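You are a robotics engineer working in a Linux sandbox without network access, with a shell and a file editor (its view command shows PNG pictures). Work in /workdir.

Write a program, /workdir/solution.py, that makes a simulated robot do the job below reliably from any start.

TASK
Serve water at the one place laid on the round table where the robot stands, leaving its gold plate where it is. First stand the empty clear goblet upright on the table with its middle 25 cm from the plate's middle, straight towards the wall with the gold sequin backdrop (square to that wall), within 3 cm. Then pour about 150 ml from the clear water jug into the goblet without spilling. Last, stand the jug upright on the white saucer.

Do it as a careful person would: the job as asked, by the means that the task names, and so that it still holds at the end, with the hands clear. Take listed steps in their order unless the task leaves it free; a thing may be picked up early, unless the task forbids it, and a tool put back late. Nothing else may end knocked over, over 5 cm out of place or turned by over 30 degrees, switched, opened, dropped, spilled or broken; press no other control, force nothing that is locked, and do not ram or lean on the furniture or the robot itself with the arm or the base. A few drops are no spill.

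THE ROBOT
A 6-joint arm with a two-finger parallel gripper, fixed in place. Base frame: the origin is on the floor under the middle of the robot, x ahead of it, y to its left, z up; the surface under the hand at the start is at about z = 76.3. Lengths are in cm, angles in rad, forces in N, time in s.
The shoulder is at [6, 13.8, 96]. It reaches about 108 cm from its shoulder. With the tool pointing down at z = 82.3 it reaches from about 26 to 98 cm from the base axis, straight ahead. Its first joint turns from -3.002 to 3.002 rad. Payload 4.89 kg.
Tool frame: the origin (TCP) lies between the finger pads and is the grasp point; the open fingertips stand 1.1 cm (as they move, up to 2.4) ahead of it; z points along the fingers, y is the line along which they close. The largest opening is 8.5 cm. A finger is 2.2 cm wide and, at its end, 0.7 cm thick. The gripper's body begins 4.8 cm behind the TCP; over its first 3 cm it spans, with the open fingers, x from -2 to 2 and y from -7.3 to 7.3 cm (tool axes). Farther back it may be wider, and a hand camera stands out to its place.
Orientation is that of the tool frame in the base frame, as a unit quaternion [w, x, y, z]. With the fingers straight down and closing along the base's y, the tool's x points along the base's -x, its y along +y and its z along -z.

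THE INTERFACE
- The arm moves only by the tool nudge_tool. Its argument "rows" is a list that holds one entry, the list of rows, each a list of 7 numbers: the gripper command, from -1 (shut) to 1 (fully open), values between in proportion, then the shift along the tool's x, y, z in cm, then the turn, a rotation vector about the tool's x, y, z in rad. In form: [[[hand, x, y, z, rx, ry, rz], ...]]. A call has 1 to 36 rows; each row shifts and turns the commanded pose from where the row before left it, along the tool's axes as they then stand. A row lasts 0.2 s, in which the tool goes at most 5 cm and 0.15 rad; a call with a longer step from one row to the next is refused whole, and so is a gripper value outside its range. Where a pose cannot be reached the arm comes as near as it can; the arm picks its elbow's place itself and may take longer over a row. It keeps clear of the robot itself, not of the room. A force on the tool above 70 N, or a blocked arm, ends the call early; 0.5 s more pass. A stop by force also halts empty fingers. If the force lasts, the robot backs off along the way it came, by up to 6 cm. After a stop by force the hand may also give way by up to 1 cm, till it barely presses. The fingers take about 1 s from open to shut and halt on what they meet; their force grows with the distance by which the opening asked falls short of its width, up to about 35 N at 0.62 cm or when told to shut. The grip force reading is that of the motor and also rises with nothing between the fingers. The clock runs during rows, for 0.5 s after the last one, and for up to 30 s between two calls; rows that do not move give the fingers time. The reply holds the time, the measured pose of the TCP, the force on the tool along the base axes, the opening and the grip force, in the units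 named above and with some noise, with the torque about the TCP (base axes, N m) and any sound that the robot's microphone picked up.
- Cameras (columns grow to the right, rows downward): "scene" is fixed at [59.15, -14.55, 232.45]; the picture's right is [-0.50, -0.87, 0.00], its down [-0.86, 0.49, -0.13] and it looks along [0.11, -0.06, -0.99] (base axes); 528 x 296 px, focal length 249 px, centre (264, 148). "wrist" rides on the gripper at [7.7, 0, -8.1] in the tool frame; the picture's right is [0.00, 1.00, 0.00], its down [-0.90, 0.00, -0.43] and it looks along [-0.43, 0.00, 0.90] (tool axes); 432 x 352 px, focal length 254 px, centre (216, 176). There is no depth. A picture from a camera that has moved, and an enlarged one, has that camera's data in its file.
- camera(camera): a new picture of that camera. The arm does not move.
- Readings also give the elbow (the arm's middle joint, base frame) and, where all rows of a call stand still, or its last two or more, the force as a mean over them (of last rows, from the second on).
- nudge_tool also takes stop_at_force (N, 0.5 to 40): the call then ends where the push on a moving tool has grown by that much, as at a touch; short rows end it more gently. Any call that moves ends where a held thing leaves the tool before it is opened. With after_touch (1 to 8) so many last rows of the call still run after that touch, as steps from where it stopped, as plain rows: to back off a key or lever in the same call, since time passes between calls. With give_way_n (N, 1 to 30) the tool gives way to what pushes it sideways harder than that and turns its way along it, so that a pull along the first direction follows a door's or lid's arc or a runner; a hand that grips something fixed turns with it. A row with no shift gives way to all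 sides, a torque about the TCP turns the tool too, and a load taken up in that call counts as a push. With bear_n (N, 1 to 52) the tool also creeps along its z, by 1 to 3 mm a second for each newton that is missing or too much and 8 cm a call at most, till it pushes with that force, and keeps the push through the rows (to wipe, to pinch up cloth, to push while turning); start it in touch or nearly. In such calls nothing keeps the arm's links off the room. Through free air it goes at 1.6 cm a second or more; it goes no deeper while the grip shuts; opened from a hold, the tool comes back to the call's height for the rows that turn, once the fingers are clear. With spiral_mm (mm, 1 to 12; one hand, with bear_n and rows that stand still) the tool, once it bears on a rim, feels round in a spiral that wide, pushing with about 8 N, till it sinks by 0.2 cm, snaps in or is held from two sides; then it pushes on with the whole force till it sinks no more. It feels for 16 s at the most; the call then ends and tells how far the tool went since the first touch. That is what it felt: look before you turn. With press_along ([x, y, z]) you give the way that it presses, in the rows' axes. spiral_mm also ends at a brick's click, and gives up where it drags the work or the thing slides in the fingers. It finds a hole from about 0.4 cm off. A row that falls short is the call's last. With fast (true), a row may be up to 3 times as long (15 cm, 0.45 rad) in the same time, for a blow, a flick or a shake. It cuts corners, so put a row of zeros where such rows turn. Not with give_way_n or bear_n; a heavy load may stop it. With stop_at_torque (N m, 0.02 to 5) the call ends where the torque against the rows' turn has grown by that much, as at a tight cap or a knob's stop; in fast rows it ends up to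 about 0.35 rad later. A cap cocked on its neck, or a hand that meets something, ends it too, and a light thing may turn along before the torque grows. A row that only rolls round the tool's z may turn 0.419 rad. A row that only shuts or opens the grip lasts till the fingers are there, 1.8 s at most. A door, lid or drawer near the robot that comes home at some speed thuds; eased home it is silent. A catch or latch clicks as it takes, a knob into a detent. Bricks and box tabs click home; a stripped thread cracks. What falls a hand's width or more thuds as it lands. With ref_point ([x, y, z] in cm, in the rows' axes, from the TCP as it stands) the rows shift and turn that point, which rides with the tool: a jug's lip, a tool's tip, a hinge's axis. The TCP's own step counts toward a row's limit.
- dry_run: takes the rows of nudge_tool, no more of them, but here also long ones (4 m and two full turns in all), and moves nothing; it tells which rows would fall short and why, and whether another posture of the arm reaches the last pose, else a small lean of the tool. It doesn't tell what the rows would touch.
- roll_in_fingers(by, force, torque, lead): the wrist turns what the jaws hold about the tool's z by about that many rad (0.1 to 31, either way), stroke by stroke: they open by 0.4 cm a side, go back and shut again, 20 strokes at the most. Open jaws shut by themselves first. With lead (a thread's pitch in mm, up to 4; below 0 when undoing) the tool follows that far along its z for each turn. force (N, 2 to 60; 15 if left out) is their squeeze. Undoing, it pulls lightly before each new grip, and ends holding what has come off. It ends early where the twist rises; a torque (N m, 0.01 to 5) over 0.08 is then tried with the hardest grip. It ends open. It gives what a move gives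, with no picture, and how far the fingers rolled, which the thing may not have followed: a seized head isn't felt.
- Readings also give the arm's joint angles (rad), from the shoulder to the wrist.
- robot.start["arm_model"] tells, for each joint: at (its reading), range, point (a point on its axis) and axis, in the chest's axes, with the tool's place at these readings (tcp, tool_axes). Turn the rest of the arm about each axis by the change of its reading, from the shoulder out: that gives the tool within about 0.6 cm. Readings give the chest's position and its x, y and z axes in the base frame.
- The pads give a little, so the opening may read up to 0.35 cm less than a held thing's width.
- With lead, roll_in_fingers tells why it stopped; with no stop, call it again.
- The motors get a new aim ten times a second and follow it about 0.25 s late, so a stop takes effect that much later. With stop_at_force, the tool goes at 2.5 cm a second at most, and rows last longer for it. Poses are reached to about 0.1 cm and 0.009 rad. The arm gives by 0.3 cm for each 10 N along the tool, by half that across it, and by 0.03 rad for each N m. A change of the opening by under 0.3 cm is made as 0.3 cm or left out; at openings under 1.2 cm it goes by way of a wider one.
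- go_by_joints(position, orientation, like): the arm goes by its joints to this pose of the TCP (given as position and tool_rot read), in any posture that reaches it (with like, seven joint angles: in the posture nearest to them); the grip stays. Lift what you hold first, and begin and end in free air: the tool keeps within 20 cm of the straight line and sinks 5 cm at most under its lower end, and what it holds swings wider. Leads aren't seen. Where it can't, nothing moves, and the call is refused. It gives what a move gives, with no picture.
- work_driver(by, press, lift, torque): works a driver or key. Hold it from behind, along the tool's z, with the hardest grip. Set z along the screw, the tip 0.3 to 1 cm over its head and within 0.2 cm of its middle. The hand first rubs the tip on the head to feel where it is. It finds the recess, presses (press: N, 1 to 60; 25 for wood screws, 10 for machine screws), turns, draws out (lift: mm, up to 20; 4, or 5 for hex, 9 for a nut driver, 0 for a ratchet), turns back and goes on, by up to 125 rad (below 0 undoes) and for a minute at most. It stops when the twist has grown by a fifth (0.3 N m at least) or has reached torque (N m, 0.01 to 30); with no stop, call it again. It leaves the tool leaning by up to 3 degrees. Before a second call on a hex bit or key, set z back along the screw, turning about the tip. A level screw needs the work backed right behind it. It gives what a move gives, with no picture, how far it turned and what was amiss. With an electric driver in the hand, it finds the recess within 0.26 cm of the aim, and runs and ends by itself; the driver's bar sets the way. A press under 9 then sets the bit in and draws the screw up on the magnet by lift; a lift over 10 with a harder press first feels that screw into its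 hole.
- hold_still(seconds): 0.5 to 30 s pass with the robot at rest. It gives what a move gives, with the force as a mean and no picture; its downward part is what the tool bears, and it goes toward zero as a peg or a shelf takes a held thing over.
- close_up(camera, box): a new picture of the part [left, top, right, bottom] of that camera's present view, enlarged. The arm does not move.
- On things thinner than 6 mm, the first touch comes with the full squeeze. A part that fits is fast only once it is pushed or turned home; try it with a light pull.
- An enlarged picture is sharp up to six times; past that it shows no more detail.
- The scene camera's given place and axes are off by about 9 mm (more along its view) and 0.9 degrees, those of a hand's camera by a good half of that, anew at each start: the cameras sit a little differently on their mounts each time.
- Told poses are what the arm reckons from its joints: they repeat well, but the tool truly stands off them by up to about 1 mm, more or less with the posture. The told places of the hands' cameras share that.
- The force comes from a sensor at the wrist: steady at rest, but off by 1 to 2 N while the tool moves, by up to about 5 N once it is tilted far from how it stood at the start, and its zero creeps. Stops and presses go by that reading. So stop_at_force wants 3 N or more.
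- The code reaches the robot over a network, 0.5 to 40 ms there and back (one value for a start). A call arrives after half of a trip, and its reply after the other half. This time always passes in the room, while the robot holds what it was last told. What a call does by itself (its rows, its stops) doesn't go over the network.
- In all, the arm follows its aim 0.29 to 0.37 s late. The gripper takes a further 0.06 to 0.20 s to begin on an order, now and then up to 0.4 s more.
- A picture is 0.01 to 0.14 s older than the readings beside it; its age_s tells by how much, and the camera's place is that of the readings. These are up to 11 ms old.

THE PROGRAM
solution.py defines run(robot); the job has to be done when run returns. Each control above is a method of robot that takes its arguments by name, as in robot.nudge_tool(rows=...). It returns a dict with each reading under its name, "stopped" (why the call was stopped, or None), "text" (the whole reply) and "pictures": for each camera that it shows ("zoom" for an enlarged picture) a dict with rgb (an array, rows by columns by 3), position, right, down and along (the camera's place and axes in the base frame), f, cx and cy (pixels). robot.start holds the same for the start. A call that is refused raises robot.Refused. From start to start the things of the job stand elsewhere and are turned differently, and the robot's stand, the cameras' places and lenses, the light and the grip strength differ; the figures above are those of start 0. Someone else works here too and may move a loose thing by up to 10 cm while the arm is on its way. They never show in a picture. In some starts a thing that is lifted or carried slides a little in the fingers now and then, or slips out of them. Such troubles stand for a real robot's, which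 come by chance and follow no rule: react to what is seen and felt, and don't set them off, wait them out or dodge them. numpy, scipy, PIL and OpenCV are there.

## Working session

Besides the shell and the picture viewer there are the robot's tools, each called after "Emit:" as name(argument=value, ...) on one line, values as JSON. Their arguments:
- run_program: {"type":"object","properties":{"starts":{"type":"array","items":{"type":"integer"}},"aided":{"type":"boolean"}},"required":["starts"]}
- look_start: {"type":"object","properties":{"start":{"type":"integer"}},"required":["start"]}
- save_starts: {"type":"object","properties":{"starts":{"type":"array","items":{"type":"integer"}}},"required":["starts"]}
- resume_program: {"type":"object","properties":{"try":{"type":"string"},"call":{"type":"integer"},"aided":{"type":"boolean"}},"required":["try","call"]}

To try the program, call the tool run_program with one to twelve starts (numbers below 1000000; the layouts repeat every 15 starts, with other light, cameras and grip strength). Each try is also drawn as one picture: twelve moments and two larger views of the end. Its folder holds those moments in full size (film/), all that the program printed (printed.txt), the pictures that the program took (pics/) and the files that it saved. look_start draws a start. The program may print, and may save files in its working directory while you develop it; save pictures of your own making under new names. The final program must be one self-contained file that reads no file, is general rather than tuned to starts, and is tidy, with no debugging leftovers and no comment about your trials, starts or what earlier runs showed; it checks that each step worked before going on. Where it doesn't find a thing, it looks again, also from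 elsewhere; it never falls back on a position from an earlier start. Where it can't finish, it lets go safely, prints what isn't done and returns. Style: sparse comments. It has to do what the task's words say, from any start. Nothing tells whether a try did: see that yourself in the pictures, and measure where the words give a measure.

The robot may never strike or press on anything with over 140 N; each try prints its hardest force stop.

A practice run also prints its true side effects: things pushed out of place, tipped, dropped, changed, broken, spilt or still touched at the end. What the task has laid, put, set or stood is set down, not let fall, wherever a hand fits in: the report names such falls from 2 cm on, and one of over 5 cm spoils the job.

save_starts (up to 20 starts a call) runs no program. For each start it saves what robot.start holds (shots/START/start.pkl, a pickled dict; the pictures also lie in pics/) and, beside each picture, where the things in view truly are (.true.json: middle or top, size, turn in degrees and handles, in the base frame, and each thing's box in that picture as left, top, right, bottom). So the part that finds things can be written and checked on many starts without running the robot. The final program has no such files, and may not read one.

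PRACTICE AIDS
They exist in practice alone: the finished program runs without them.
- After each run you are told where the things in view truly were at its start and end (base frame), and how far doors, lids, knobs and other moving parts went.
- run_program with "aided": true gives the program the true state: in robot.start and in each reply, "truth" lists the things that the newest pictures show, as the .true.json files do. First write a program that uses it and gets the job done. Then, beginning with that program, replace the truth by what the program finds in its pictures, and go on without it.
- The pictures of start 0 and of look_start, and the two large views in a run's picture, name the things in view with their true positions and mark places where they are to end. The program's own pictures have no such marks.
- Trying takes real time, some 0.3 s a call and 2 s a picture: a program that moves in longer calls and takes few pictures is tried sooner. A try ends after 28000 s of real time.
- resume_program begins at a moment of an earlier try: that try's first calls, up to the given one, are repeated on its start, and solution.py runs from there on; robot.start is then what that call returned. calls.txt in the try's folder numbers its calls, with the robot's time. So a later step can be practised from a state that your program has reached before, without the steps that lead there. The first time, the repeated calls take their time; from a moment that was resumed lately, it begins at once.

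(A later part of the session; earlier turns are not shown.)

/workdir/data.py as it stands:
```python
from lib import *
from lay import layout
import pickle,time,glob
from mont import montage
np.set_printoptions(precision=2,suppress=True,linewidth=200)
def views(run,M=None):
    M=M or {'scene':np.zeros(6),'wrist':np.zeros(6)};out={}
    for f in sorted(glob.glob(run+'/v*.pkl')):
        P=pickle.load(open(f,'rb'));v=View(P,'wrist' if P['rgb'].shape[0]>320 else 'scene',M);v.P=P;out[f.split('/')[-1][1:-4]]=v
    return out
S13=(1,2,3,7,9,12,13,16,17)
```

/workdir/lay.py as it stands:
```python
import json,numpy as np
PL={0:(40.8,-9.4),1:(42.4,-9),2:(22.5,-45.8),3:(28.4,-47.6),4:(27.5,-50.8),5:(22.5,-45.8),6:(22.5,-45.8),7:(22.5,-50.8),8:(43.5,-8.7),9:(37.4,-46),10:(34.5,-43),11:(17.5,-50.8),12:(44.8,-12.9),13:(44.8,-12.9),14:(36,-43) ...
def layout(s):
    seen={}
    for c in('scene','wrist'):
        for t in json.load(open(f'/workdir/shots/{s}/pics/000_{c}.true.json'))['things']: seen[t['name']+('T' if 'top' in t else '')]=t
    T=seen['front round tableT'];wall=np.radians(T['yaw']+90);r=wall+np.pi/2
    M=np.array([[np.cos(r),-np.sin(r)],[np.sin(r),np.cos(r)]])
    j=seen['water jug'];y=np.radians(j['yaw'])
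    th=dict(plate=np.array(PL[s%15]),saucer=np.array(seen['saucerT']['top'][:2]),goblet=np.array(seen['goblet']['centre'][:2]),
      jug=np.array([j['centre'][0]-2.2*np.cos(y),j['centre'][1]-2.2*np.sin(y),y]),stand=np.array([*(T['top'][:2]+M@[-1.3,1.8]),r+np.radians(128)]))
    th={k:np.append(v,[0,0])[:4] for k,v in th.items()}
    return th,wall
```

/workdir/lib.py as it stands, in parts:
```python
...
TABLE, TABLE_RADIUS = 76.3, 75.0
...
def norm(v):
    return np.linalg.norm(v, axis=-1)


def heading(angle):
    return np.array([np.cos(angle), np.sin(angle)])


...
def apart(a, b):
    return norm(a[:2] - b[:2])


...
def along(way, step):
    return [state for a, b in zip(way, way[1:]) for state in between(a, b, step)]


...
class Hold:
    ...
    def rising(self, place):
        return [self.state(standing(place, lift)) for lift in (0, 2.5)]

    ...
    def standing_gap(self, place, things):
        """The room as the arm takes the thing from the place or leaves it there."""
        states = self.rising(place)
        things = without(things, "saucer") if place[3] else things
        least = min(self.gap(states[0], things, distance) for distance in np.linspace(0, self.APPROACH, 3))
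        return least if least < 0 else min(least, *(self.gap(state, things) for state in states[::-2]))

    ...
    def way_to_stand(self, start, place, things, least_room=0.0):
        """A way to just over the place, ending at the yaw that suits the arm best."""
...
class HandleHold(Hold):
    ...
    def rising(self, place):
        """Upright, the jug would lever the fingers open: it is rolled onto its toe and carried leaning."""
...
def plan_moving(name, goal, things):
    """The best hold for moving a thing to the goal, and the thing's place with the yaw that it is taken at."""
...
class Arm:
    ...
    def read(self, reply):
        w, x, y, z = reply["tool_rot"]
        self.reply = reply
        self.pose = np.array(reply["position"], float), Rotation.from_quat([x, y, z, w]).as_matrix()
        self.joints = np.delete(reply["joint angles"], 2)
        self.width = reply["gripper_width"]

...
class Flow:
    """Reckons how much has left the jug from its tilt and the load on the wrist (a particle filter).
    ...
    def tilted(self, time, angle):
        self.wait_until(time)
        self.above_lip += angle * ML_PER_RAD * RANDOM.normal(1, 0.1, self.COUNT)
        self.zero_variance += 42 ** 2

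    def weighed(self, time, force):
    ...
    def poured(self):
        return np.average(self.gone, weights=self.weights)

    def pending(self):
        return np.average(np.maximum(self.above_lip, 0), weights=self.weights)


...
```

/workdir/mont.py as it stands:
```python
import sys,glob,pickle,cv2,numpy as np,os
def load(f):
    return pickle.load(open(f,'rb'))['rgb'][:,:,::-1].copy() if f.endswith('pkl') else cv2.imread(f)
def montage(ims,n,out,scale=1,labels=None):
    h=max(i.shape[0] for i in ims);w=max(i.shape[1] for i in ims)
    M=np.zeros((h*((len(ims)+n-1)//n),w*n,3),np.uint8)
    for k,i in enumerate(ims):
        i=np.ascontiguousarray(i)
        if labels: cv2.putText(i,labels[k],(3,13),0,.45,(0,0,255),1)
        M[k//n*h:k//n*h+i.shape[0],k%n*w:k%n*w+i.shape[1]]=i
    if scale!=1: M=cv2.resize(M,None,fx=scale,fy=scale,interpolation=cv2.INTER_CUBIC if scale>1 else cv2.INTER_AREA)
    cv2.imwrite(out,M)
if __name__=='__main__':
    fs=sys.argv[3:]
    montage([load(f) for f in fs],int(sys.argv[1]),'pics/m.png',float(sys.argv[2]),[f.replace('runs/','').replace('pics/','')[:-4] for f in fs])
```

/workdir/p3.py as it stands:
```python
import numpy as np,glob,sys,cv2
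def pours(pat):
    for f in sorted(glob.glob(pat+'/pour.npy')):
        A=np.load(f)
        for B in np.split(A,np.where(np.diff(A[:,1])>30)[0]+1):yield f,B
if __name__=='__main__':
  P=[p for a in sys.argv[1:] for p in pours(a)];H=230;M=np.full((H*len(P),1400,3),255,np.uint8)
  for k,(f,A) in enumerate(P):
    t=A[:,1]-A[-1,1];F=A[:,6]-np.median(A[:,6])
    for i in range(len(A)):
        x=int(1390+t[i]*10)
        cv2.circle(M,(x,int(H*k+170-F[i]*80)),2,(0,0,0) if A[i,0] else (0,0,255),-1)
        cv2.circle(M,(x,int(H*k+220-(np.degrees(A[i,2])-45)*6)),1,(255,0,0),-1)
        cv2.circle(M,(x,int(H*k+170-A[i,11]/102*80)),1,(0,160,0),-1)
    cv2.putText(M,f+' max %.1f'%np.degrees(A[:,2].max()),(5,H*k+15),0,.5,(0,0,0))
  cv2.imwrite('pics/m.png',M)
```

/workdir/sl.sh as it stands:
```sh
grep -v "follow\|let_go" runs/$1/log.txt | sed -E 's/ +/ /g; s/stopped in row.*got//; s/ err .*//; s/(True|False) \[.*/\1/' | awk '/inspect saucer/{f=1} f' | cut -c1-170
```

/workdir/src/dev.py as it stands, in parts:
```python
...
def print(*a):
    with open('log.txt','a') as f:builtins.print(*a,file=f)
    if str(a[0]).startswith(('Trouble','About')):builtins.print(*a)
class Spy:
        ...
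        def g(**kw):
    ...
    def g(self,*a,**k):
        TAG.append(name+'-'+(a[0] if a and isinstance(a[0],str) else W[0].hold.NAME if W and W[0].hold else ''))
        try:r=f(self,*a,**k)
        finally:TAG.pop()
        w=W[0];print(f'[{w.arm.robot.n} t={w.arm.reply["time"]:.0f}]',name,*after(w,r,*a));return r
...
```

```bash
cd /workdir && cat s1.py; F=""; for d in runs/031_start*; do F="$F $(ls $d/v*_wrist_seen_in_place-goblet.pkl | tail -1)"; done; python3 s1.py 4 1 $F; grep -h "take jug" runs/031_start*/log.txt; cat p5.py p6.py | head -80
```

```text
from data import *
import sys
from PIL import Image
fs=[]
for k,f in enumerate(sys.argv[3:]):
    P=pickle.load(open(f,'rb'));Image.fromarray(P['rgb']).save(f'/tmp/s{k}.png');fs.append(f'/tmp/s{k}.png')
import os;os.system(f'python3 mont.py {sys.argv[1]} {sys.argv[2]} '+' '.join(fs))
[62 t=102] take jug (-1, 3) 0.7999999999999999 1 1.44
[62 t=103] take jug (1, 3) 0.6 1 1.48
[62 t=103] take jug (-1, 3) 0.7999999999999999 1 1.44
[83 t=140] take jug (-1, 3) 0.7999999999999999 1 1.57
[66 t=107] take jug (1, 3) 0.6 1 1.45
[62 t=98] take jug (1, 0) 0.6 1 1.44
[66 t=110] take jug (1, 3) 0.7999999999999999 1 1.44
[144 t=237] take jug (1, 3) 0.7999999999999999 1 1.47
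[223 t=364] take jug (1, 3) 0.7999999999999999 1 1.47
[62 t=99] take jug (1, 0) 0.6 1 1.47
[66 t=108] take jug (1, 0) 0.6 1 1.44
[66 t=105] take jug (-1, 0) 0.7999999999999999 1 1.44
[62 t=98] take jug (-1, 3) 0.7999999999999999 1 1.48
[83 t=139] take jug (-1, 3) 0.7999999999999999 1 1.51
from data import *
import lib,sys,re
from p3 import pours
for f,A in [p for a in sys.argv[1:] for p in pours(a)]:
    if A.shape[1]<13:continue
    fl=Flow(A[0,1]-1,A[0,2]);mx=0
    for r in A:
        if r[0]:fl.weighed(r[1],r[4:7])
        else:fl.tilted(r[1],r[2])
        if r[2]<A[:,2].max()-.13 and r[1]<A[-3,1]:mx=max(mx,fl.poured())
    v=re.findall(r'volume (\w+)',open(f.replace('pour.npy','log.txt')).read())
    print(f[5:-9],'old %.0f new %.0f early %.0f'%(A[-1,11],fl.poured(),mx),v,'tilt %.1f F %.1f'%(np.degrees(A[:,3].max()),A[:40,6].mean()))cat: p6.py: No such file or directory
```

View /workdir/pics/m.png

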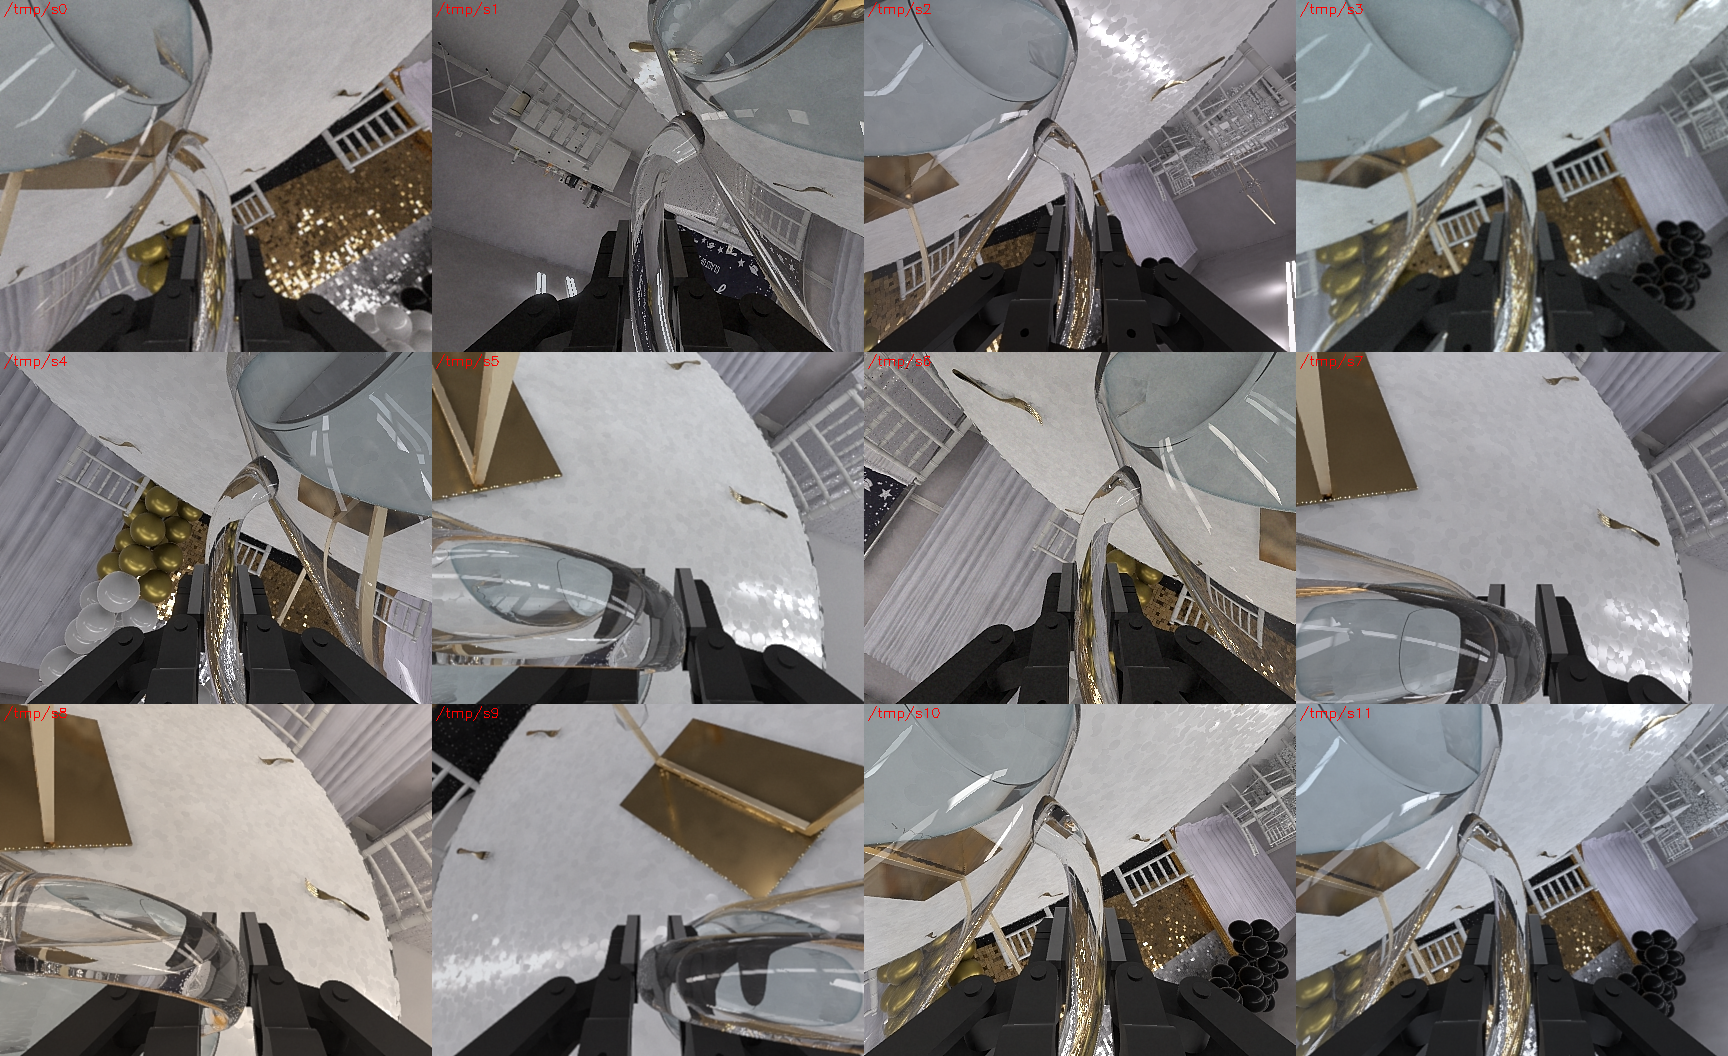

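```bash
cd /workdir && cat > p6.py <<'E'
import numpy as np,sys,re
from p3 import pours
np.set_printoptions(precision=2,suppress=True,linewidth=200)
for f,A in [p for a in sys.argv[1:] for p in pours(a)]:
    if A.shape[1]<13 or len(A)<40:continue
    d1=[];d2=[]
    for i in range(len(A)-3):
        if A[i,0]==0 and A[i+1:i+4,0].all() and A[i,2]<A[:,2].max()-.13:
            F=102*A[i+1:i+4,4:7];d1+=[F[1]-F[0],F[2]-F[1]];d2+=[F[2]-F[0]]
    v=re.findall(r'volume (\w+)',open(f.replace('pour.npy','log.txt')).read())
    print(f[5:-9],len(d2),1.48*np.median(np.abs(d1),0),np.std(d1,0),np.std(d2,0),np.mean(d2,0),'est %.0f'%A[-1,11],v)
E
python3 p6.py 'runs/02[89]_*' 'runs/03*'; cat p4.py
```

```text
028_start15 14 [1.51 3.02 3.02] [2.43 2.96 2.87] [2.93 2.69 2.66] [-0.87  0.15 -0.29] est 151 ['166', '160']
028_start17 14 [1.51 1.51 3.02] [1.92 1.86 1.92] [2.3  1.35 2.26] [ 0.44 -0.22  0.29] est 153 ['144', '156']
028_start18 14 [3.02 3.02 3.02] [3.63 2.72 4.44] [5.52 2.95 6.31] [-0.44  2.11 -2.26] est 152 ['162', '170']
028_start19 13 [5.28 4.53 3.02] [3.88 4.27 3.31] [4.85 3.24 3.64] [-1.02  0.71  0.86] est 156 ['154', '140']
028_start20 16 [1.51 1.51 1.51] [1.64 2.41 2.13] [2.36 2.7  2.7 ] [-1.34  0.   -0.89] est 156 ['152', '156', '160']
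028_start21 15 [3.02 3.02 3.02] [3.35 3.52 4.08] [4.61 4.42 4.32] [ 0.95 -0.61 -2.79] est 154 ['146', '156']
028_start23 12 [3.02 3.02 3.02] [2.08 2.72 2.75] [2.33 2.3  3.74] [ 1.7  -0.09 -0.08] est 158 ['166', '158']
028_start24 13 [1.51 1.51 1.51] [2.29 2.4  2.06] [1.98 2.98 2.61] [-0.47  0.94  0.39] est 155 ['160', '158']
028_start28 14 [1.51 1.51 1.51] [2.93 1.95 4.63] [3.22 2.55 6.16] [0.44 0.36 3.06] est 152 ['144', '146']
028_start29 13 [1.51 3.02 3.02] [2.3  4.97 2.86] [1.88 6.72 3.4 ] [ 1.02 -2.9  -0.24] est 156 ['146', '138']
028_start4 14 [1.51 1.51 3.02] [2.02 2.47 2.14] [1.91 3.69 2.9 ] [ 0.66 -0.87  0.51] est 154 ['154', '152']
029_start0 12 [3.02 2.26 3.02] [7.01 6.58 9.24] [10.28  9.73 13.61] [ 4.84 -1.11  2.89] est 157 ['86', '86', '152', '144']
029_start0 12 [3.02 1.51 3.02] [2.09 2.26 2.55] [2.55 2.84 3.91] [1.53 1.1  0.76] est 66 ['86', '86', '152', '144']
029_start16 13 [1.51 1.51 1.51] [9.23 2.8  2.4 ] [13.06  3.71  3.11] [-3.06 -1.88 -0.94] est 155 ['164', '152']
029_start4 13 [3.02 3.02 2.26] [3.83 5.53 3.7 ] [4.5  8.38 4.71] [ 0.08  1.88 -0.94] est 152 ['138', '142']
029_start9 15 [2.26 1.51 1.51] [4.65 4.09 2.67] [6.17 5.47 4.59] [-1.5  -2.38 -0.14] est 151 ['120', '130']
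030_start30 14 [2.26 4.53 3.02] [6.71 3.43 5.09] [9.   2.55 5.76] [-3.13 -0.51 -1.24] est 158 ['150', '142']
030_start31 14 [1.51 2.26 1.51] [5.57 4.38 1.97] [8.   5.86 1.41] [ 0.73  0.87 -0.07] est 155 ['148', '136']
030_start32 14 [3.02 3.02 3.02] [2.25 2.35 2.64] [2.31 2.28 3.73] [-0.15 -0.87  1.53] est 155 []
030_start33 12 [3.02 3.02 1.51] [2.43 2.63 2.66] [2.69 3.11 4.13] [-0.85  0.17  0.08] est 154 ['154', '154']
030_start34 13 [3.02 3.02 1.51] [2.27 2.53 2.16] [1.98 2.42 2.  ] [-1.57  0.39  1.02] est 153 ['138', '134']
030_start35 14 [3.02 3.77 4.53] [4.14 4.42 5.53] [5.96 5.   7.36] [-2.19  1.24  1.38] est 151 ['138', '148']
030_start36 14 [1.51 1.51 1.51] [1.93 2.22 1.75] [2.38 2.23 2.66] [-0.22 -0.36  0.44] est 151 ['138', '150']
030_start37 18 [1.51 1.51 1.51] [1.84 1.54 1.67] [2.07 1.86 2.33] [-0.4  -0.68 -0.28] est 153 []
030_start40 14 [4.53 3.02 4.53] [2.89 2.46 3.13] [3.65 4.11 4.5 ] [2.48 0.44 0.95] est 159 ['160', '148']
030_start41 16 [3.02 3.77 3.02] [2.99 4.6  4.49] [4.6  7.16 7.83] [ 0.7  -0.77  0.06] est 153 ['160', '166']
030_start43 12 [3.02 3.02 3.02] [2.63 2.82 3.64] [3.74 4.05 3.66] [-1.44 -1.11  2.63] est 153 ['150', '154']
031_start20 14 [1.51 3.02 1.51] [2.6  3.24 1.89] [4.   3.6  2.14] [-0.51  1.24  0.58] est 151 ['150', '158']
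031_start32 14 [3.77 3.02 3.77] [3.25 2.82 3.28] [3.36 2.24 3.8 ] [ 1.24 -0.58  0.8 ] est 152 ['180', '176']
031_start35 15 [4.53 3.02 3.02] [10.77 11.51 12.66] [14.68 17.14 17.48] [-2.24 -0.14 -3.2 ] est 153 ['156', '166']
031_start37 13 [1.51 1.51 2.26] [1.67 2.06 3.93] [2.17 2.19 5.7 ] [ 0.71 -0.16 -0.86] est 152 ['144', '142']
031_start38 13 [1.51 1.51 3.02] [2.55 2.34 2.4 ] [3.06 2.87 3.12] [ 0.47 -0.08 -1.02] est 155 ['150', '148']
031_start39 13 [1.51 2.26 1.51] [1.63 2.   3.89] [2.24 1.74 4.86] [ 1.1  -0.16  1.49] est 153 ['162', '162']
031_start42 13 [1.51 1.51 3.02] [2.79 4.13 2.18] [2.73 4.97 2.37] [ 1.65  0.55 -0.24] est 151 ['158', '150']
031_start44 16 [4.53 1.51 1.51] [3.29 2.56 2.6 ] [3.34 2.95 3.37] [-0.89 -0.51  0.19] est 155 ['146', '158']
031_start45 14 [1.51 3.02 3.02] [1.59 2.21 2.08] [1.83 2.29 2.16] [ 0.36 -0.29 -0.73] est 158 ['168', '156']
031_start46 15 [3.02 3.02 2.26] [3.91 3.08 2.57] [4.99 3.04 2.75] [ 0.2  -0.41  0.34] est 153 ['160', '158']
031_start49 14 [1.51 3.02 2.26] [9.37 2.93 6.82] [16.22  3.53  9.78] [-5.32 -1.17  2.55] est 151 ['144', '144']
031_start52 15 [3.02 1.51 3.02] [2.46 2.92 2.89] [2.4  4.13 2.29] [-0.75 -0.61  0.48] est 152 ['146', '138']
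from data import *
from p3 import pours
P=[p for a in('runs/02[5-9]*',) for p in pours(a)]
f,A=[p for p in P if '029_start0' in p[0]][0]
print(A[10:22,:11])
D=[]
for f,A in P:
    if A.shape[1]<13:continue
    top=A[:,2].max()
    for i in range(2,len(A)):
        if A[i,0] and A[i-1,0] and A[i,2]<top-.13:D.append([*(A[i,4:10]-A[i-1,4:10]),A[i-2,0],A[i,1]-A[i-1,1]])
D=np.array(D);print(len(D),D.std(0),np.median(np.abs(D),0)*1.48*102,D[:,7].mean())
print(D[np.abs(D[:,:3]).max(1)>.095])
print(D[D[:,6]==0].mean(0)*102,D[D[:,6]==1].mean(0)*102)
# reading at the end of the move against the first rest
E=np.array([A[i,4:7]-A[i-1,4:7] for f,A in P if A.shape[1]>12 for i in range(1,len(A)) if A[i,0] and not A[i-1,0] and A[i,2]<A[:,2].max()-.13]);print(E.mean(0),E.std(0))
```

```bash
cd /workdir && nproc && cat > p7.py <<'E'
import numpy as np,sys,lib
from lib import *
from multiprocessing import Pool
Flow.COUNT=8000
def sim(a):
    seed,step,n0,n1=a
    r=np.random.default_rng(seed);lib.RANDOM=np.random.default_rng(seed+1)
    sig=r.uniform(1.2,2.4);gain=1720*r.normal(1,.05);tau=3.4*r.normal(1,.08)
    S=dict(t=0,above=-r.uniform(650,850),gone=0,zero=np.zeros(3))
    def wait(dt):
        d=max(S['above'],0)*(1-np.exp(-dt/tau));S['above']-=d;S['gone']+=d;S['t']+=dt;S['zero']=S['zero']+r.normal(0,1.0*dt**.5,3)
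    fl=Flow(0);rests=0
    def tilt(a):
        wait(1.2);S['above']+=a*gain;S['zero']=r.normal(0,30,3);fl.tilted(S['t'],a+r.normal(0,.001))
    while fl.poured()+.3*fl.pending()<150:
        missing,flowing=160-fl.poured()-fl.pending(),fl.poured()>4
        if rests>=(n1 if flowing else n0) and missing>6:
            tilt(min(missing/1720,step));rests=0
        wait(1.03)
        if rests and r.random()<(.1 if rests==1 else .02):S['zero']=S['zero']+r.normal(0,r.choice([6,10,25]),3)
        fl.weighed(S['t'],np.round((S['zero']+[0,0,S['gone']]+r.normal(0,sig,3))/102,2));rests+=1
    tilt(-.12)
    return S['gone'],S['t']
if __name__=='__main__':
  with Pool() as p:
    for c in [(.03,3,7),(.03,5,8),(.03,7,9),(.045,5,8),(.045,7,9),(.06,7,9)]:
        R=np.array(p.map(sim,[(s,*c) for s in range(400)]));g=R[:,0]
        print(c,'mean %.1f sd %.1f'%(g.mean(),g.std()),np.percentile(g,[0,1,5,95,99,100]).round(),'time %.0f'%R[:,1].mean(),flush=True)
E
OMP_NUM_THREADS=1 OPENBLAS_NUM_THREADS=1 python3 p7.py
```

```text
2
(0.03, 3, 7) mean 151.4 sd 10.2 [ 69. 130. 136. 167. 176. 181.] time 93
(0.03, 5, 8) mean 151.5 sd 9.1 [125. 128. 137. 166. 176. 179.] time 127
(0.03, 7, 9) mean 150.9 sd 8.1 [114. 133. 138. 165. 171. 177.] time 161
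(0.045, 5, 8) mean 151.8 sd 8.9 [102. 135. 140. 166. 172. 197.] time 89
(0.045, 7, 9) mean 151.0 sd 8.7 [114. 131. 137. 164. 172. 186.] time 112
(0.06, 7, 9) mean 151.5 sd 7.7 [119. 135. 140. 163. 170. 177.] time 87
```

Emit:
run_program(starts=[42], aided=true)

```text
start 42: the program ran to its end; ended at 369 s after 241 calls; force stops 0; side effects: none; picture: runs/032_start42/film.png
truly, at the start (base frame, cm): goblet middle [77.8, -17.0, 83.7], turned -135.0 degrees; front round table top [95.5, -38.9, 76.3], turned -135.0 degrees; water jug middle [80.2, 17.8, 86.8], turned -33.0 degrees; saucer top [55.6, 14.5, 76.9], turned 123.0 degrees
truly, at the end (base frame, cm): goblet middle [63.0, -30.3, 83.7], turned -136.0 degrees; front round table top [95.5, -38.9, 76.3], turned -135.0 degrees; water jug middle [53.5, 13.2, 88.1], turned -145.0 degrees
truly, parts that move: flat-topped stand chandelier turns from -35 (shut) to 35 (open) degrees: 0 at the start, 0 to 0 on the way, 0 at the end
Trouble: the jug has slid in the fingers
About 154 ml served.
```

```bash
cd /workdir && sh sl.sh 032_start42 | sed -E 's/F \[[^]]*\]//' | cut -c1-200; grep "SLID\|MOVED" runs/032_start42/log.txt; grep ERR runs/032_start42/log.txt | sed 's/.*ERR//'
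```

```text
[48 t=74] inspect saucer [55.61 14.42 0. 0. ]
[52 t=78] inspect jug [78.2 19.02 -0.58 0. ]
[54 t=86] swing [-0.44 0.79 1.46 1.44 0.25 -1.07] [ 0. -0. 0. 0.01 -0. 0.01] [-0.01 0.03 0.01]
[58 t=90] seen_in_place jug True True
[61 t=93] seen_in_place jug True True
!!SLID jug [ 0.95 -0.16 -0.58] call 64 w 1.44 tilt 42
[66 t=106] watch_load jug w 1.44  slide [ 0.17 -0.08 0.2 ] [6. 1.5] tilt 41.5 roll -5.5 ERR [-0.19 0.03 -0.18] tilt 42 42 yaw -5
[66 t=106] take jug (1, 3) 0.7999999999999999 1 1.44
!!SLID jug [0.24 0.03 0.27] call 67 w 1.47 tilt 44
[70 t=120] watch_load jug w 1.47  slide [ 0.41 -0.11 0.84] [6.9 0.7] tilt 44.2 roll -1.5 ERR [ 0.09 0.02 -0.26] tilt 44 45 yaw -1
[70 t=120] clear_view goblet scene True
[72 t=120] seen_in_place goblet True True
[75 t=123] watch_load jug w 1.47  slide [ 0.48 -0.13 1.24] [6.9 0.7] tilt 45.4 roll 0.4 ERR [ 0.16 -0.33 -0.49] tilt 45 46 yaw 1
[77 t=123] seen_in_place goblet True True
[102 t=150] watch_load jug w 1.47  slide [ 0.53 -0.11 1.39] [5.7 0.6] tilt 54.0 roll 0.2 ERR [ 0.17 -0.48 -0.6 ] tilt 54 54 yaw 0
[124 t=174] watch_load jug w 1.47  slide [ 0.57 -0.02 1.3 ] [4.2 0.2] tilt 62.3 roll 0.6 ERR [ 0.15 -0.37 -0.63] tilt 62 63 yaw 1
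[146 t=197] watch_load jug w 1.44  slide [0.62 0.01 1.2 ] [ 2.6 -0. ] tilt 70.8 roll 0.6 ERR [ 0.1 -0.45 -0.58] tilt 71 71 yaw 0
[178 t=236] watch_load jug w 1.47  slide [ 0.52 -0.09 1.45] [ 6.4 -0.5] tilt 45.5 roll -0.9 ERR [ 0.26 -0.29 -0.66] tilt 45 46 yaw 0
[178 t=236] pour served 152 max tilt 77.4
Trouble: the jug has slid in the fingers
[181 t=238] watch_load jug w 1.47  slide [ 0.53 -0.15 1.69] [ 6.6 -0.4] tilt 45.5 roll -0.8 ERR [ 0.3 -0.5 -0.78] tilt 46 46 yaw 0
!!SLID jug [0.36 0.15 0.5 ] call 182 w 1.53 tilt 39
[185 t=251] watch_load jug w 1.53  slide [ 0.8 -0.06 1.32] [ 6.5 -1.8] tilt 38.5 roll -0.4 ERR [ 0.16 0.02 -0.09] tilt 39 39 yaw -1
!!SLID jug [0.07 0.01 0.45] call 186 w 1.53 tilt 2
 stop@ 189  [5.6, -1.5, -0.7] 1.53
[191 t=268] free_hand
[195 t=274] inspect jug [ 72.67 -16. -2.65 0. ]
[199 t=279] inspect saucer [55.59 14.47 0. 0. ]
[204 t=292] seen_in_place jug True True
[207 t=296] seen_in_place jug True True
!!SLID jug [-0.84 0.11 -0.61] call 210 w 1.44 tilt 42
[212 t=308] watch_load jug w 1.44  slide [-0.19 0.1 -0.01] [5.1 2.3] tilt 42.1 roll -4.4 ERR [ 0.09 0.04 -0.06] tilt 42 42 yaw -6
[212 t=308] take jug (1, 0) 0.7999999999999999 1 1.44
[215 t=314] watch_load jug w 1.44  slide [-0.19 0.06 0.11] [5.7 2.2] tilt 40.2 roll -0.2 ERR [ 0.16 0.04 -0.14] tilt 40 40 yaw -1
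[215 t=314] clear_view saucer scene True
[217 t=314] seen_in_place saucer True True
[220 t=318] watch_load jug w 1.44  slide [-0.2 0.02 0.28] [5.9 2. ] tilt 39.8 roll -0.1 ERR [ 0.27 -0.07 -0.31] tilt 40 40 yaw -1
[222 t=318] seen_in_place saucer False False
 stop@ 226  [3.6, -2.3, -10.0] 1.44
[232 t=339] inspect jug [55.8 14.27 -2.52 1.2 ]
 volume 152
 volume 156
[239 t=361] water_in_goblet 154.0
About 154 ml served.
!!SLID goblet [-2.07  0.    0.54] call 34 w 7.77 tilt 0
!!SLID jug [ 0.95 -0.16 -0.58] call 64 w 1.44 tilt 42
!!SLID jug [0.24 0.03 0.27] call 67 w 1.47 tilt 44
!!SLID jug [0.36 0.15 0.5 ] call 182 w 1.53 tilt 39
!!SLID jug [0.07 0.01 0.45] call 186 w 1.53 tilt 2
!!SLID jug [-0.84  0.11 -0.61] call 210 w 1.44 tilt 42
 [-0.15  0.08  2.18] tilt 0 0 yaw 123
 [-0.17  0.02  2.15] tilt 0 0 yaw 123
 [-0.19  0.03 -0.18] tilt 42 42 yaw -5
 [ 0.09  0.02 -0.26] tilt 44 45 yaw -1
 [ 0.16 -0.33 -0.49] tilt 45 46 yaw 1
 [ 0.17 -0.48 -0.6 ] tilt 54 54 yaw 0
 [ 0.15 -0.37 -0.63] tilt 62 63 yaw 1
 [ 0.1  -0.45 -0.58] tilt 71 71 yaw 0
 [ 0.26 -0.29 -0.66] tilt 45 46 yaw 0
 [ 0.3  -0.5  -0.78] tilt 46 46 yaw 0
 [ 0.16  0.02 -0.09] tilt 39 39 yaw -1
 [ 0.09  0.04 -0.06] tilt 42 42 yaw -6
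 [ 0.16  0.04 -0.14] tilt 40 40 yaw -1
 [ 0.27 -0.07 -0.31] tilt 40 40 yaw -1
```

```bash
cd /workdir && for f in src/x[6-9].py; do echo "== $f"; cut -c1-220 $f | head -40; done; ls runs | tr '\n' ' '; grep -l "SLID goblet" runs/*/log.txt; grep -h "SLID goblet" runs/*/log.txt; grep -H "MOVED" runs/*/log.txt | cut -c1-200 | head -30
```

```text
== src/x6.py
def run(robot):
    a=Arm(robot);a.opening=3.6;P0=a.aim;R=P0[1]
    f0=a.rest()
    def at(y,z):
        a.line((P0[0]+R@[0,y,z],R),.3);f=R.T@(a.rest()-f0);return f
    for z in np.arange(2,4.3,.3):
        f=at(0,z);builtins.print('z %.1f'%z,f,R.T@a.reply['ft_torque'])
        if norm(f)>3:break
    robot.camera(camera='wrist')
    at(0,1);a.grip(2.8)
    for y in (0,-.2,-.4,-.6,-.8,0,.2,.4,.6,.8,1):
        f=at(y,4);builtins.print('y %.1f'%y,f,R.T@a.reply['ft_torque'])
        if y==0:robot.camera(camera='wrist')
== src/x7.py
def run(robot):
    w=Waiter(robot);a=w.arm;w.find_stand();th=w.things;w.eyes.picture('scene');w.eyes.picture()
    for n in('goblet','jug'):
        if tplace(n) is not None:th[n]=np.append(tplace(n),0)
    h,p=plan_moving('goblet',th['goblet'],th);P=compose(standing(p),h.grip);a.opening=8.5
    a.travel(joints_for(backed_off(P,10),h.flip),th);a.line(P,1);D=[]
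    for k in range(12):
        a.grip(0);a.shift((.5+.04*k)*UP,.2);a.rest();f=a.rest(1);builtins.print(a.robot.T["goblet"]["foot_top_z"][0],end=" ");a.grip(8.5);D.append((a.rest(1)-f)[2]*102);a.line(P,.3)
    builtins.print(np.array(D),np.mean(D))
== src/x8.py
def run(robot):
    w=Waiter(robot);a=w.arm;w.find_stand();th=w.things;w.eyes.picture('scene');w.eyes.picture()
    for n in('goblet','jug'):
        if tplace(n) is not None:th[n]=np.append(tplace(n),0)
    w.eyes.mounts.update(MM)
    w.water_in_goblet()
MM={'wrist':np.array([0.15567606476747023, -0.3951306101213838, 0.8339917396938, 0.0002191153888217454, 0.0009718483850827024, 0.003456613047775175]),'scene':np.array([-0.5116704944168098, 0.1619150096810848, -1.72454744
== src/x9.py
_pp=plan_pouring;_n=[0]
def plan_pouring(th):
    _n[0]+=1
    return None if _n[0]<3 else _pp(th)
_sip=Waiter.seen_in_place;_f=set()
def sip(self,name):
    r=_sip(self,name)
    if self.hold and name not in _f:
        _f.add(name);return False
    return r
Waiter.seen_in_place=sip
002_start1 003_start0 004_start10 005_start10 006_start10 007_start5 008_start5 009_start5 010_start5 011_start5 012_start5 013_start1 013_start11 013_start12 013_start13 013_start16 013_start17 013_start2 013_start3 013_start7 013_start9 014_start11 015_start0 015_start1 015_start10 015_start11 015_start2 015_start3 015_start4 015_start5 015_start6 015_start7 015_start8 015_start9 016_start2 016_start3 016_start6 017_start10 017_start4 018_start10 018_start3 018_start4 018_start5 018_start6 018_start7 018_start9 019_start10 019_start11 019_start12 019_start3 019_start4 019_start7 020_start7 021_start3 022_start3 023_start3 024_start3 025_start3 026_start15 026_start16 026_start17 026_start18 026_start19 026_start20 026_start21 026_start22 026_start23 026_start24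 026_start28 026_start29 027_start15 027_start22 028_start15 028_start16 028_start17 028_start18 028_start19 028_start20 028_start21 028_start23 028_start24 028_start28 028_start29 028_start4 029_start0 029_start16 029_start4 029_start9 030_start30 030_start31 030_start32 030_start33 030_start34 030_start35 030_start36 030_start37 030_start40 030_start41 030_start42 030_start43 031_start20 031_start32 031_start35 031_start37 031_start38 031_start39 031_start42 031_start44 031_start45 031_start46 031_start49 031_start52 032_start42 runs/027_start15/log.txt
runs/028_start23/log.txt
runs/032_start42/log.txt
!!SLID goblet [-1.91 -0.06  0.42] call 34 w 7.81 tilt 1
!!SLID goblet [-2.25  0.03  1.38] call 36 w 7.75 tilt 0
!!SLID goblet [-2.07  0.    0.54] call 34 w 7.77 tilt 0
runs/016_start2/log.txt:!!MOVED jug [48.8, -49.9, 86.8] -162.0 [48.1, -48.9, 90.8] -152.0 3 call 86
runs/016_start2/log.txt:!!MOVED jug [47.9, -49.1, 86.8] -152.0 [46.6, -48.9, 89.5] -147.0 13 call 105
runs/016_start2/log.txt:!!MOVED jug [46.4, -48.8, 86.8] -147.0 [44.8, -48.6, 89.1] -139.0 18 call 143
runs/016_start2/log.txt:!!MOVED jug [44.0, -48.3, 88.8] -135.0 [45.4, -47.8, 86.9] -140.0 1 call 151
runs/016_start2/log.txt:!!MOVED jug [45.3, -47.8, 86.8] -144.0 [43.8, -47.9, 89.8] -137.0 13 call 162
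runs/016_start2/log.txt:!!MOVED jug [43.1, -47.8, 89.3] -134.0 [44.4, -47.3, 87.1] -138.0 3 call 170
runs/016_start2/log.txt:!!MOVED jug [44.4, -47.1, 86.8] -136.0 [42.0, -46.4, 89.9] -122.0 15 call 181
runs/016_start2/log.txt:!!MOVED jug [43.1, -45.9, 86.8] -128.0 [42.3, -46.9, 89.3] -128.0 13 call 200
runs/016_start2/log.txt:!!MOVED jug [41.6, -47.0, 88.9] -126.0 [42.6, -45.9, 86.9] -127.0 1 call 208
runs/016_start3/log.txt:!!MOVED jug [63.0, -57.2, 86.8] -162.0 [62.4, -56.3, 90.1] -154.0 8 call 47
runs/016_start3/log.txt:!!MOVED jug [62.1, -56.2, 86.8] -151.0 [61.2, -55.4, 89.9] -143.0 8 call 67
runs/016_start3/log.txt:!!MOVED jug [61.0, -55.4, 86.8] -142.0 [60.1, -54.8, 90.5] -133.0 5 call 86
runs/016_start3/log.txt:!!MOVED jug [60.0, -54.9, 86.8] -133.0 [59.1, -55.9, 88.5] -133.0 16 call 105
runs/016_start3/log.txt:!!MOVED jug [59.1, -55.9, 88.5] -133.0 [59.3, -54.9, 90.3] -129.0 5 call 108
runs/016_start3/log.txt:!!MOVED jug [59.1, -54.8, 90.4] -128.0 [58.5, -55.6, 88.6] -128.0 18 call 112
runs/016_start3/log.txt:!!MOVED jug [58.5, -55.6, 88.6] -128.0 [59.7, -55.1, 86.8] -132.0 0 call 113
runs/016_start3/log.txt:!!MOVED jug [59.6, -55.3, 86.8] -132.0 [58.4, -55.6, 89.1] -126.0 15 call 124
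runs/016_start3/log.txt:!!MOVED jug [58.5, -55.2, 86.8] -126.0 [57.4, -56.3, 88.8] -122.0 19 call 143
runs/016_start3/log.txt:!!MOVED jug [57.5, -55.3, 90.4] -120.0 [56.9, -56.1, 88.8] -119.0 21 call 150
runs/016_start3/log.txt:!!MOVED jug [56.9, -56.1, 88.8] -119.0 [57.9, -55.4, 87.1] -124.0 2 call 151
runs/016_start3/log.txt:!!MOVED jug [57.5, -55.7, 86.8] -124.0 [55.7, -56.3, 88.8] -116.0 19 call 162
runs/016_start3/log.txt:!!MOVED jug [54.8, -56.1, 88.8] -111.0 [56.1, -55.2, 86.9] -118.0 1 call 170
runs/016_start3/log.txt:!!MOVED jug [56.0, -55.2, 86.8] -119.0 [54.3, -55.7, 89.6] -108.0 12 call 181
runs/016_start6/log.txt:!!MOVED jug [69.7, -47.6, 86.8] 6.0 [70.3, -46.7, 88.9] 0.0 17 call 9
runs/016_start6/log.txt:!!MOVED jug [70.3, -46.4, 88.6] -2.0 [69.8, -47.4, 87.0] 7.0 3 call 17
runs/016_start6/log.txt:!!MOVED jug [70.4, -46.7, 86.8] 0.0 [70.8, -45.3, 89.5] -10.0 12 call 47
runs/016_start6/log.txt:!!MOVED jug [71.0, -45.6, 86.8] -10.0 [71.5, -44.5, 89.6] -19.0 12 call 66
runs/016_start6/log.txt:!!MOVED jug [71.1, -44.7, 86.8] -18.0 [70.8, -45.7, 86.8] -14.0 0 call 80
runs/016_start6/log.txt:!!MOVED jug [71.0, -45.9, 86.8] -14.0 [72.7, -44.9, 88.6] -23.0 18 call 85
runs/016_start6/log.txt:!!MOVED jug [72.7, -44.7, 88.6] -24.0 [71.2, -45.4, 86.8] -16.0 0 call 93
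```

```bash
cd /workdir && for r in 032_start42 028_start23 027_start15 028_start24; do echo == $r; awk '/inspect goblet/{f++} f==1' runs/$r/log.txt | sed -E 's/ +/ /g' | cut -c1-210; done; sed -n 26,40p runs/032_start42/calls.txt | cut -c1-150; cat t.py | head -40
```

```text
== 032_start42
[22 t=34] inspect goblet [ 77.76 -17.07 0. 0. ] err [-0.04 -0.07 0. ]
[24 t=37] swing [-0.79 0.38 2.08 1.62 -0.27 0.74] [-0. -0. -0. -0.01 -0. -0. ] [ 0.02 -0.01 0. ]
[28 t=42] seen_in_place goblet True True [-0.04 -0.07 0. ]
[31 t=46] seen_in_place goblet True True [-0.04 -0.07 0. ]
!!SLID goblet [-2.07 0. 0.54] call 34 w 7.77 tilt 0
[34 t=53] follow 7.77 26.8 [2.6, -1.3, -1.9]
[35 t=54] watch_load goblet w 7.77 F [2.51, -1.28, -1.58] slide [0. 0. 0.] [0. 0.] tilt -0.0 roll -0.2 ERR [-0.15 0.08 2.18] tilt 0 0 yaw 123
[35 t=54] take goblet -1 7.77
[36 t=58] follow 7.77 26.5 [3.0, -0.5, -1.4]
[37 t=59] watch_load goblet w 7.77 F [3.06, -0.5, -1.43] slide [0. 0. 0.] [0. 0.] tilt -0.0 roll -0.2 ERR [-0.17 0.02 2.15] tilt 0 0 yaw 123
 stop@ 38 stopped in row 7: the force on the tool changed by as much as was asked; the commanded pose now lies on the row's line, as far along as the tool got [3.0, -0.7, 0.9] 7.77
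[40 t=66] let_go
== 028_start23
[22 t=33] inspect goblet [ 77.75 -17.12 0. 0. ] err [-0.05 -0.12 0. ]
[24 t=37] swing [-0.83 0.38 2.09 1.5 -0.27 0.68] [ 0. -0. -0. -0.02 0. -0.02] [-0. -0.02 -0.02]
[28 t=41] check_place goblet True [-0.05 -0.12 0. ]
[31 t=45] check_place goblet True [-0.05 -0.12 0. ]
[34 t=52] follow 7.88 29.8 [-2.5, 4.7, -4.7]
[35 t=53] watch_load goblet w 7.88 F [-2.65, 4.91, -4.6] slide [0. 0. 0.] [0. 0.] tilt 0.1 roll 0.2 ERR [-0.09 0.03 0.08] tilt 0 0 yaw 122
[35 t=53] take goblet -1 7.88
!!SLID goblet [-2.25 0.03 1.38] call 36 w 7.75 tilt 0
[36 t=57] follow 7.75 28.8 [-1.2, 5.8, 0.8]
[37 t=58] watch_load goblet w 7.75 F [-1.06, 6.0, 0.49] slide [0. 0. 0.] [0. 0.] tilt 0.3 roll 0.3 ERR [-0.87 0.22 2.6 ] tilt 0 0 yaw 120
 stop@ 38 stopped in row 4: the force on the tool changed by as much as was asked; the commanded pose now lies on the row's line, as far along as the tool got [-1.9, 5.2, -2.4] 7.75
[40 t=64] let_go
== 027_start15
[22 t=32] inspect goblet [ 74.29 -20.67 0. 0. ] err [-0.01 -0.17 0. ]
[24 t=36] swing [-0.92 0.36 2.16 1.74 -0.26 0.88] [-0. 0. 0. 0.02 0. 0.02] [-0.04 -0.03 -0.03]
[28 t=40] check_place goblet True [-0.01 -0.17 0. ]
[31 t=44] check_place goblet True [-0.01 -0.17 0. ]
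!!SLID goblet [-1.91 -0.06 0.42] call 34 w 7.81 tilt 1
[34 t=51] follow 7.81 26.5 [-3.5, -0.7, -4.4]
[35 t=52] watch_load goblet w 7.81 F [-3.89, -0.66, -4.52] vs planned [0. 0. 0.] [0. 0.] tilt -0.1 roll -0.1 ERR [-0.07 -0.14 2.01] tilt 0 1 yaw 118
[35 t=52] take goblet -1 7.81
[36 t=56] follow 7.81 26.0 [-3.3, 0.5, -4.6]
[37 t=57] watch_load goblet w 7.81 F [-3.24, 0.34, -4.63] vs planned [0. 0. 0.] [0. 0.] tilt -0.1 roll -0.2 ERR [-0.11 -0.14 2.08] tilt 0 1 yaw 118
 stop@ 38 stopped in row 8: the force on the tool changed by as much as was asked; the commanded pose now lies on the row's line, as far along as the tool got [-3.4, 0.3, -2.1] 7.81
[40 t=63] let_go
== 028_start24
[20 t=32] inspect goblet [ 48.01 -76.93 0. 0. ] err [0.01 0.07 0. ]
[24 t=36] check_place goblet True [0.01 0.07 0. ]
[27 t=40] check_place goblet True [0.01 0.07 0. ]
[30 t=47] follow 7.87 38.4 [0.8, -1.7, -3.3]
[31 t=48] watch_load goblet w 7.87 F [0.68, -1.86, -3.27] slide [0. 0. 0.] [0. 0.] tilt 0.1 roll -0.2 ERR [-0.04 0.03 0.46] tilt 0 0 yaw 119
[31 t=48] take goblet -1 7.87
[32 t=51] follow 7.87 38.1 [1.4, -2.4, -2.8]
[33 t=52] watch_load goblet w 7.87 F [1.38, -2.37, -2.72] slide [0. 0. 0.] [0. 0.] tilt 0.1 roll -0.2 ERR [-0.03 0.05 0.58] tilt 0 0 yaw 119
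 stop@ 34 stopped in row 25: the force on the tool changed by as much as was asked; the commanded pose now lies on the row's line, as far along as the tool got [0.6, -1.9, -0.2] 7.87
[36 t=62] let_go
26 41.7 s hold_still
27 41.8 s camera
28 41.8 s close_up
29 45.5 s nudge_tool
30 45.6 s camera
31 45.6 s close_up
32 49.4 s nudge_tool
33 51.0 s nudge_tool
34 53.4 s nudge_tool
35 54.4 s hold_still
36 58.4 s nudge_tool
37 59.4 s hold_still
38 61.4 s nudge_tool
39 62.9 s nudge_tool
40 65.8 s nudge_tool
from data import *
import sys
for s in map(int,sys.argv[1:]) if sys.argv[1:] else range(15):
    th,wall=layout(s);goal=th['plate']+[*25*heading(wall),0,0]
    t=time.time();h,p=plan_moving('goblet',goal,th);w=h.way_to_stand(h.rising(p)[-1],goal,th)
    print(s,f'{time.time()-t:.1f}s goblet',h.flip,h.grip[1][2,2].round(2),(p[2]-bearing(p[:2]-SHOULDER[:2])).round(2),h.standing_gap(p,th).round(1),len(w),'dist',apart(p,goal).round(0))
    th['goblet']=goal
    t=time.time();h=plan_pouring(th);t=time.time()-t
    if h is None: print('   NONE',t);continue
    st=h.rising(th['jug'])[-1];m,g=best_first(pouring_options(h,st,th))[0];w=h.way(st,g,th);w2=h.way_to_stand(g,seat(th['saucer']),th)
    print(f'   {t:.1f}s',h.side,round(h.pitch,1),h.flip,'turn %.2f entry %.1f room %.1f'%(g[3]-st[3],h.standing_gap(th['jug'],th),m+.4*abs(g[3]-st[3])),w and len(w),w2 and (len(w2),round(w2[-1][3]-g[3],2)))
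```

```bash
cd /workdir && cat > t9.py <<'E'
from data import *
import sys
for s in range(15):
    th,wall=layout(s);goal=th['plate']+[*25*heading(wall),0,0]
    t=time.time();h,p=plan_moving('goblet',goal,th);w=h.way_to_stand(h.rising(p)[-1],goal,th)
    P=np.array([w[0],*along(w,h.STEP/4)])
    print(s,'%.1fs'%(time.time()-t),len(w),'room %.1f'%h.standing_gap(p,th),'dist %.0f'%apart(p,goal),'top %.1f'%(P[:,2].max()-TABLE),*['%s start %.1f min %.1f'%(n,apart(p,th[n])-r-3.25,norm(P[:,:2]-th[n][:2]).min()-r-3.25) for n,r in (('plate',16.6),('saucer',7.5),('jug',6),('stand',17.3))])
E
python3 t9.py; cat data.py | head -40
```

```text
0 0.2s 2 room 5.4 dist 17 top 2.5 plate start 15.4 min 5.1 saucer start 28.7 min 28.5 jug start 12.6 min 12.6 stand start 5.9 min 5.9
1 0.2s 2 room 5.6 dist 20 top 2.5 plate start 16.4 min 5.1 saucer start 24.9 min 24.8 jug start 21.7 min 21.7 stand start 6.0 min 6.0
2 0.2s 2 room 4.0 dist 21 top 2.5 plate start 13.4 min 5.1 saucer start 30.8 min 30.8 jug start 13.4 min 13.4 stand start 6.0 min 5.9
3 0.2s 2 room 5.4 dist 20 top 2.5 plate start 15.5 min 5.1 saucer start 28.9 min 28.9 jug start 17.2 min 17.2 stand start 6.0 min 6.0
4 0.2s 2 room 5.2 dist 21 top 2.5 plate start 13.4 min 5.1 saucer start 27.2 min 27.2 jug start 23.8 min 23.8 stand start 6.0 min 5.9
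5 0.2s 2 room 5.2 dist 21 top 2.5 plate start 13.4 min 5.1 saucer start 27.9 min 27.9 jug start 24.0 min 24.0 stand start 6.0 min 5.9
6 0.2s 2 room 5.2 dist 21 top 2.5 plate start 13.4 min 5.1 saucer start 30.4 min 30.4 jug start 25.0 min 25.0 stand start 6.0 min 5.9
7 0.2s 2 room 3.8 dist 21 top 2.5 plate start 13.4 min 5.1 saucer start 31.8 min 31.8 jug start 16.8 min 16.8 stand start 6.0 min 5.9
8 0.2s 2 room 5.4 dist 19 top 2.5 plate start 15.4 min 5.1 saucer start 29.2 min 29.2 jug start 12.7 min 12.7 stand start 6.0 min 6.0
9 0.2s 2 room 4.9 dist 12 top 2.5 plate start 12.9 min 5.1 saucer start 28.5 min 28.5 jug start 12.6 min 12.6 stand start 6.0 min 6.0
10 0.2s 2 room 4.2 dist 9 top 2.5 plate start 10.4 min 5.1 saucer start 30.3 min 30.3 jug start 12.6 min 12.6 stand start 6.0 min 6.0
11 0.2s 2 room 5.4 dist 21 top 2.5 plate start 13.4 min 5.1 saucer start 21.1 min 21.1 jug start 20.2 min 20.2 stand start 6.0 min 5.9
12 0.2s 2 room 5.1 dist 20 top 2.5 plate start 13.4 min 5.1 saucer start 27.8 min 27.8 jug start 26.8 min 26.8 stand start 6.0 min 5.9
13 0.2s 2 room 5.1 dist 20 top 2.5 plate start 13.4 min 5.1 saucer start 28.7 min 28.7 jug start 12.6 min 12.6 stand start 6.0 min 5.9
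14 0.2s 2 room 4.4 dist 13 top 2.5 plate start 11.5 min 5.1 saucer start 28.5 min 28.5 jug start 12.6 min 12.6 stand start 6.0 min 6.0
from lib import *
from lay import layout
import pickle,time,glob
from mont import montage
np.set_printoptions(precision=2,suppress=True,linewidth=200)
def views(run,M=None):
    M=M or {'scene':np.zeros(6),'wrist':np.zeros(6)};out={}
    for f in sorted(glob.glob(run+'/v*.pkl')):
        P=pickle.load(open(f,'rb'));v=View(P,'wrist' if P['rgb'].shape[0]>320 else 'scene',M);v.P=P;out[f.split('/')[-1][1:-4]]=v
    return out
S13=(1,2,3,7,9,12,13,16,17)
```

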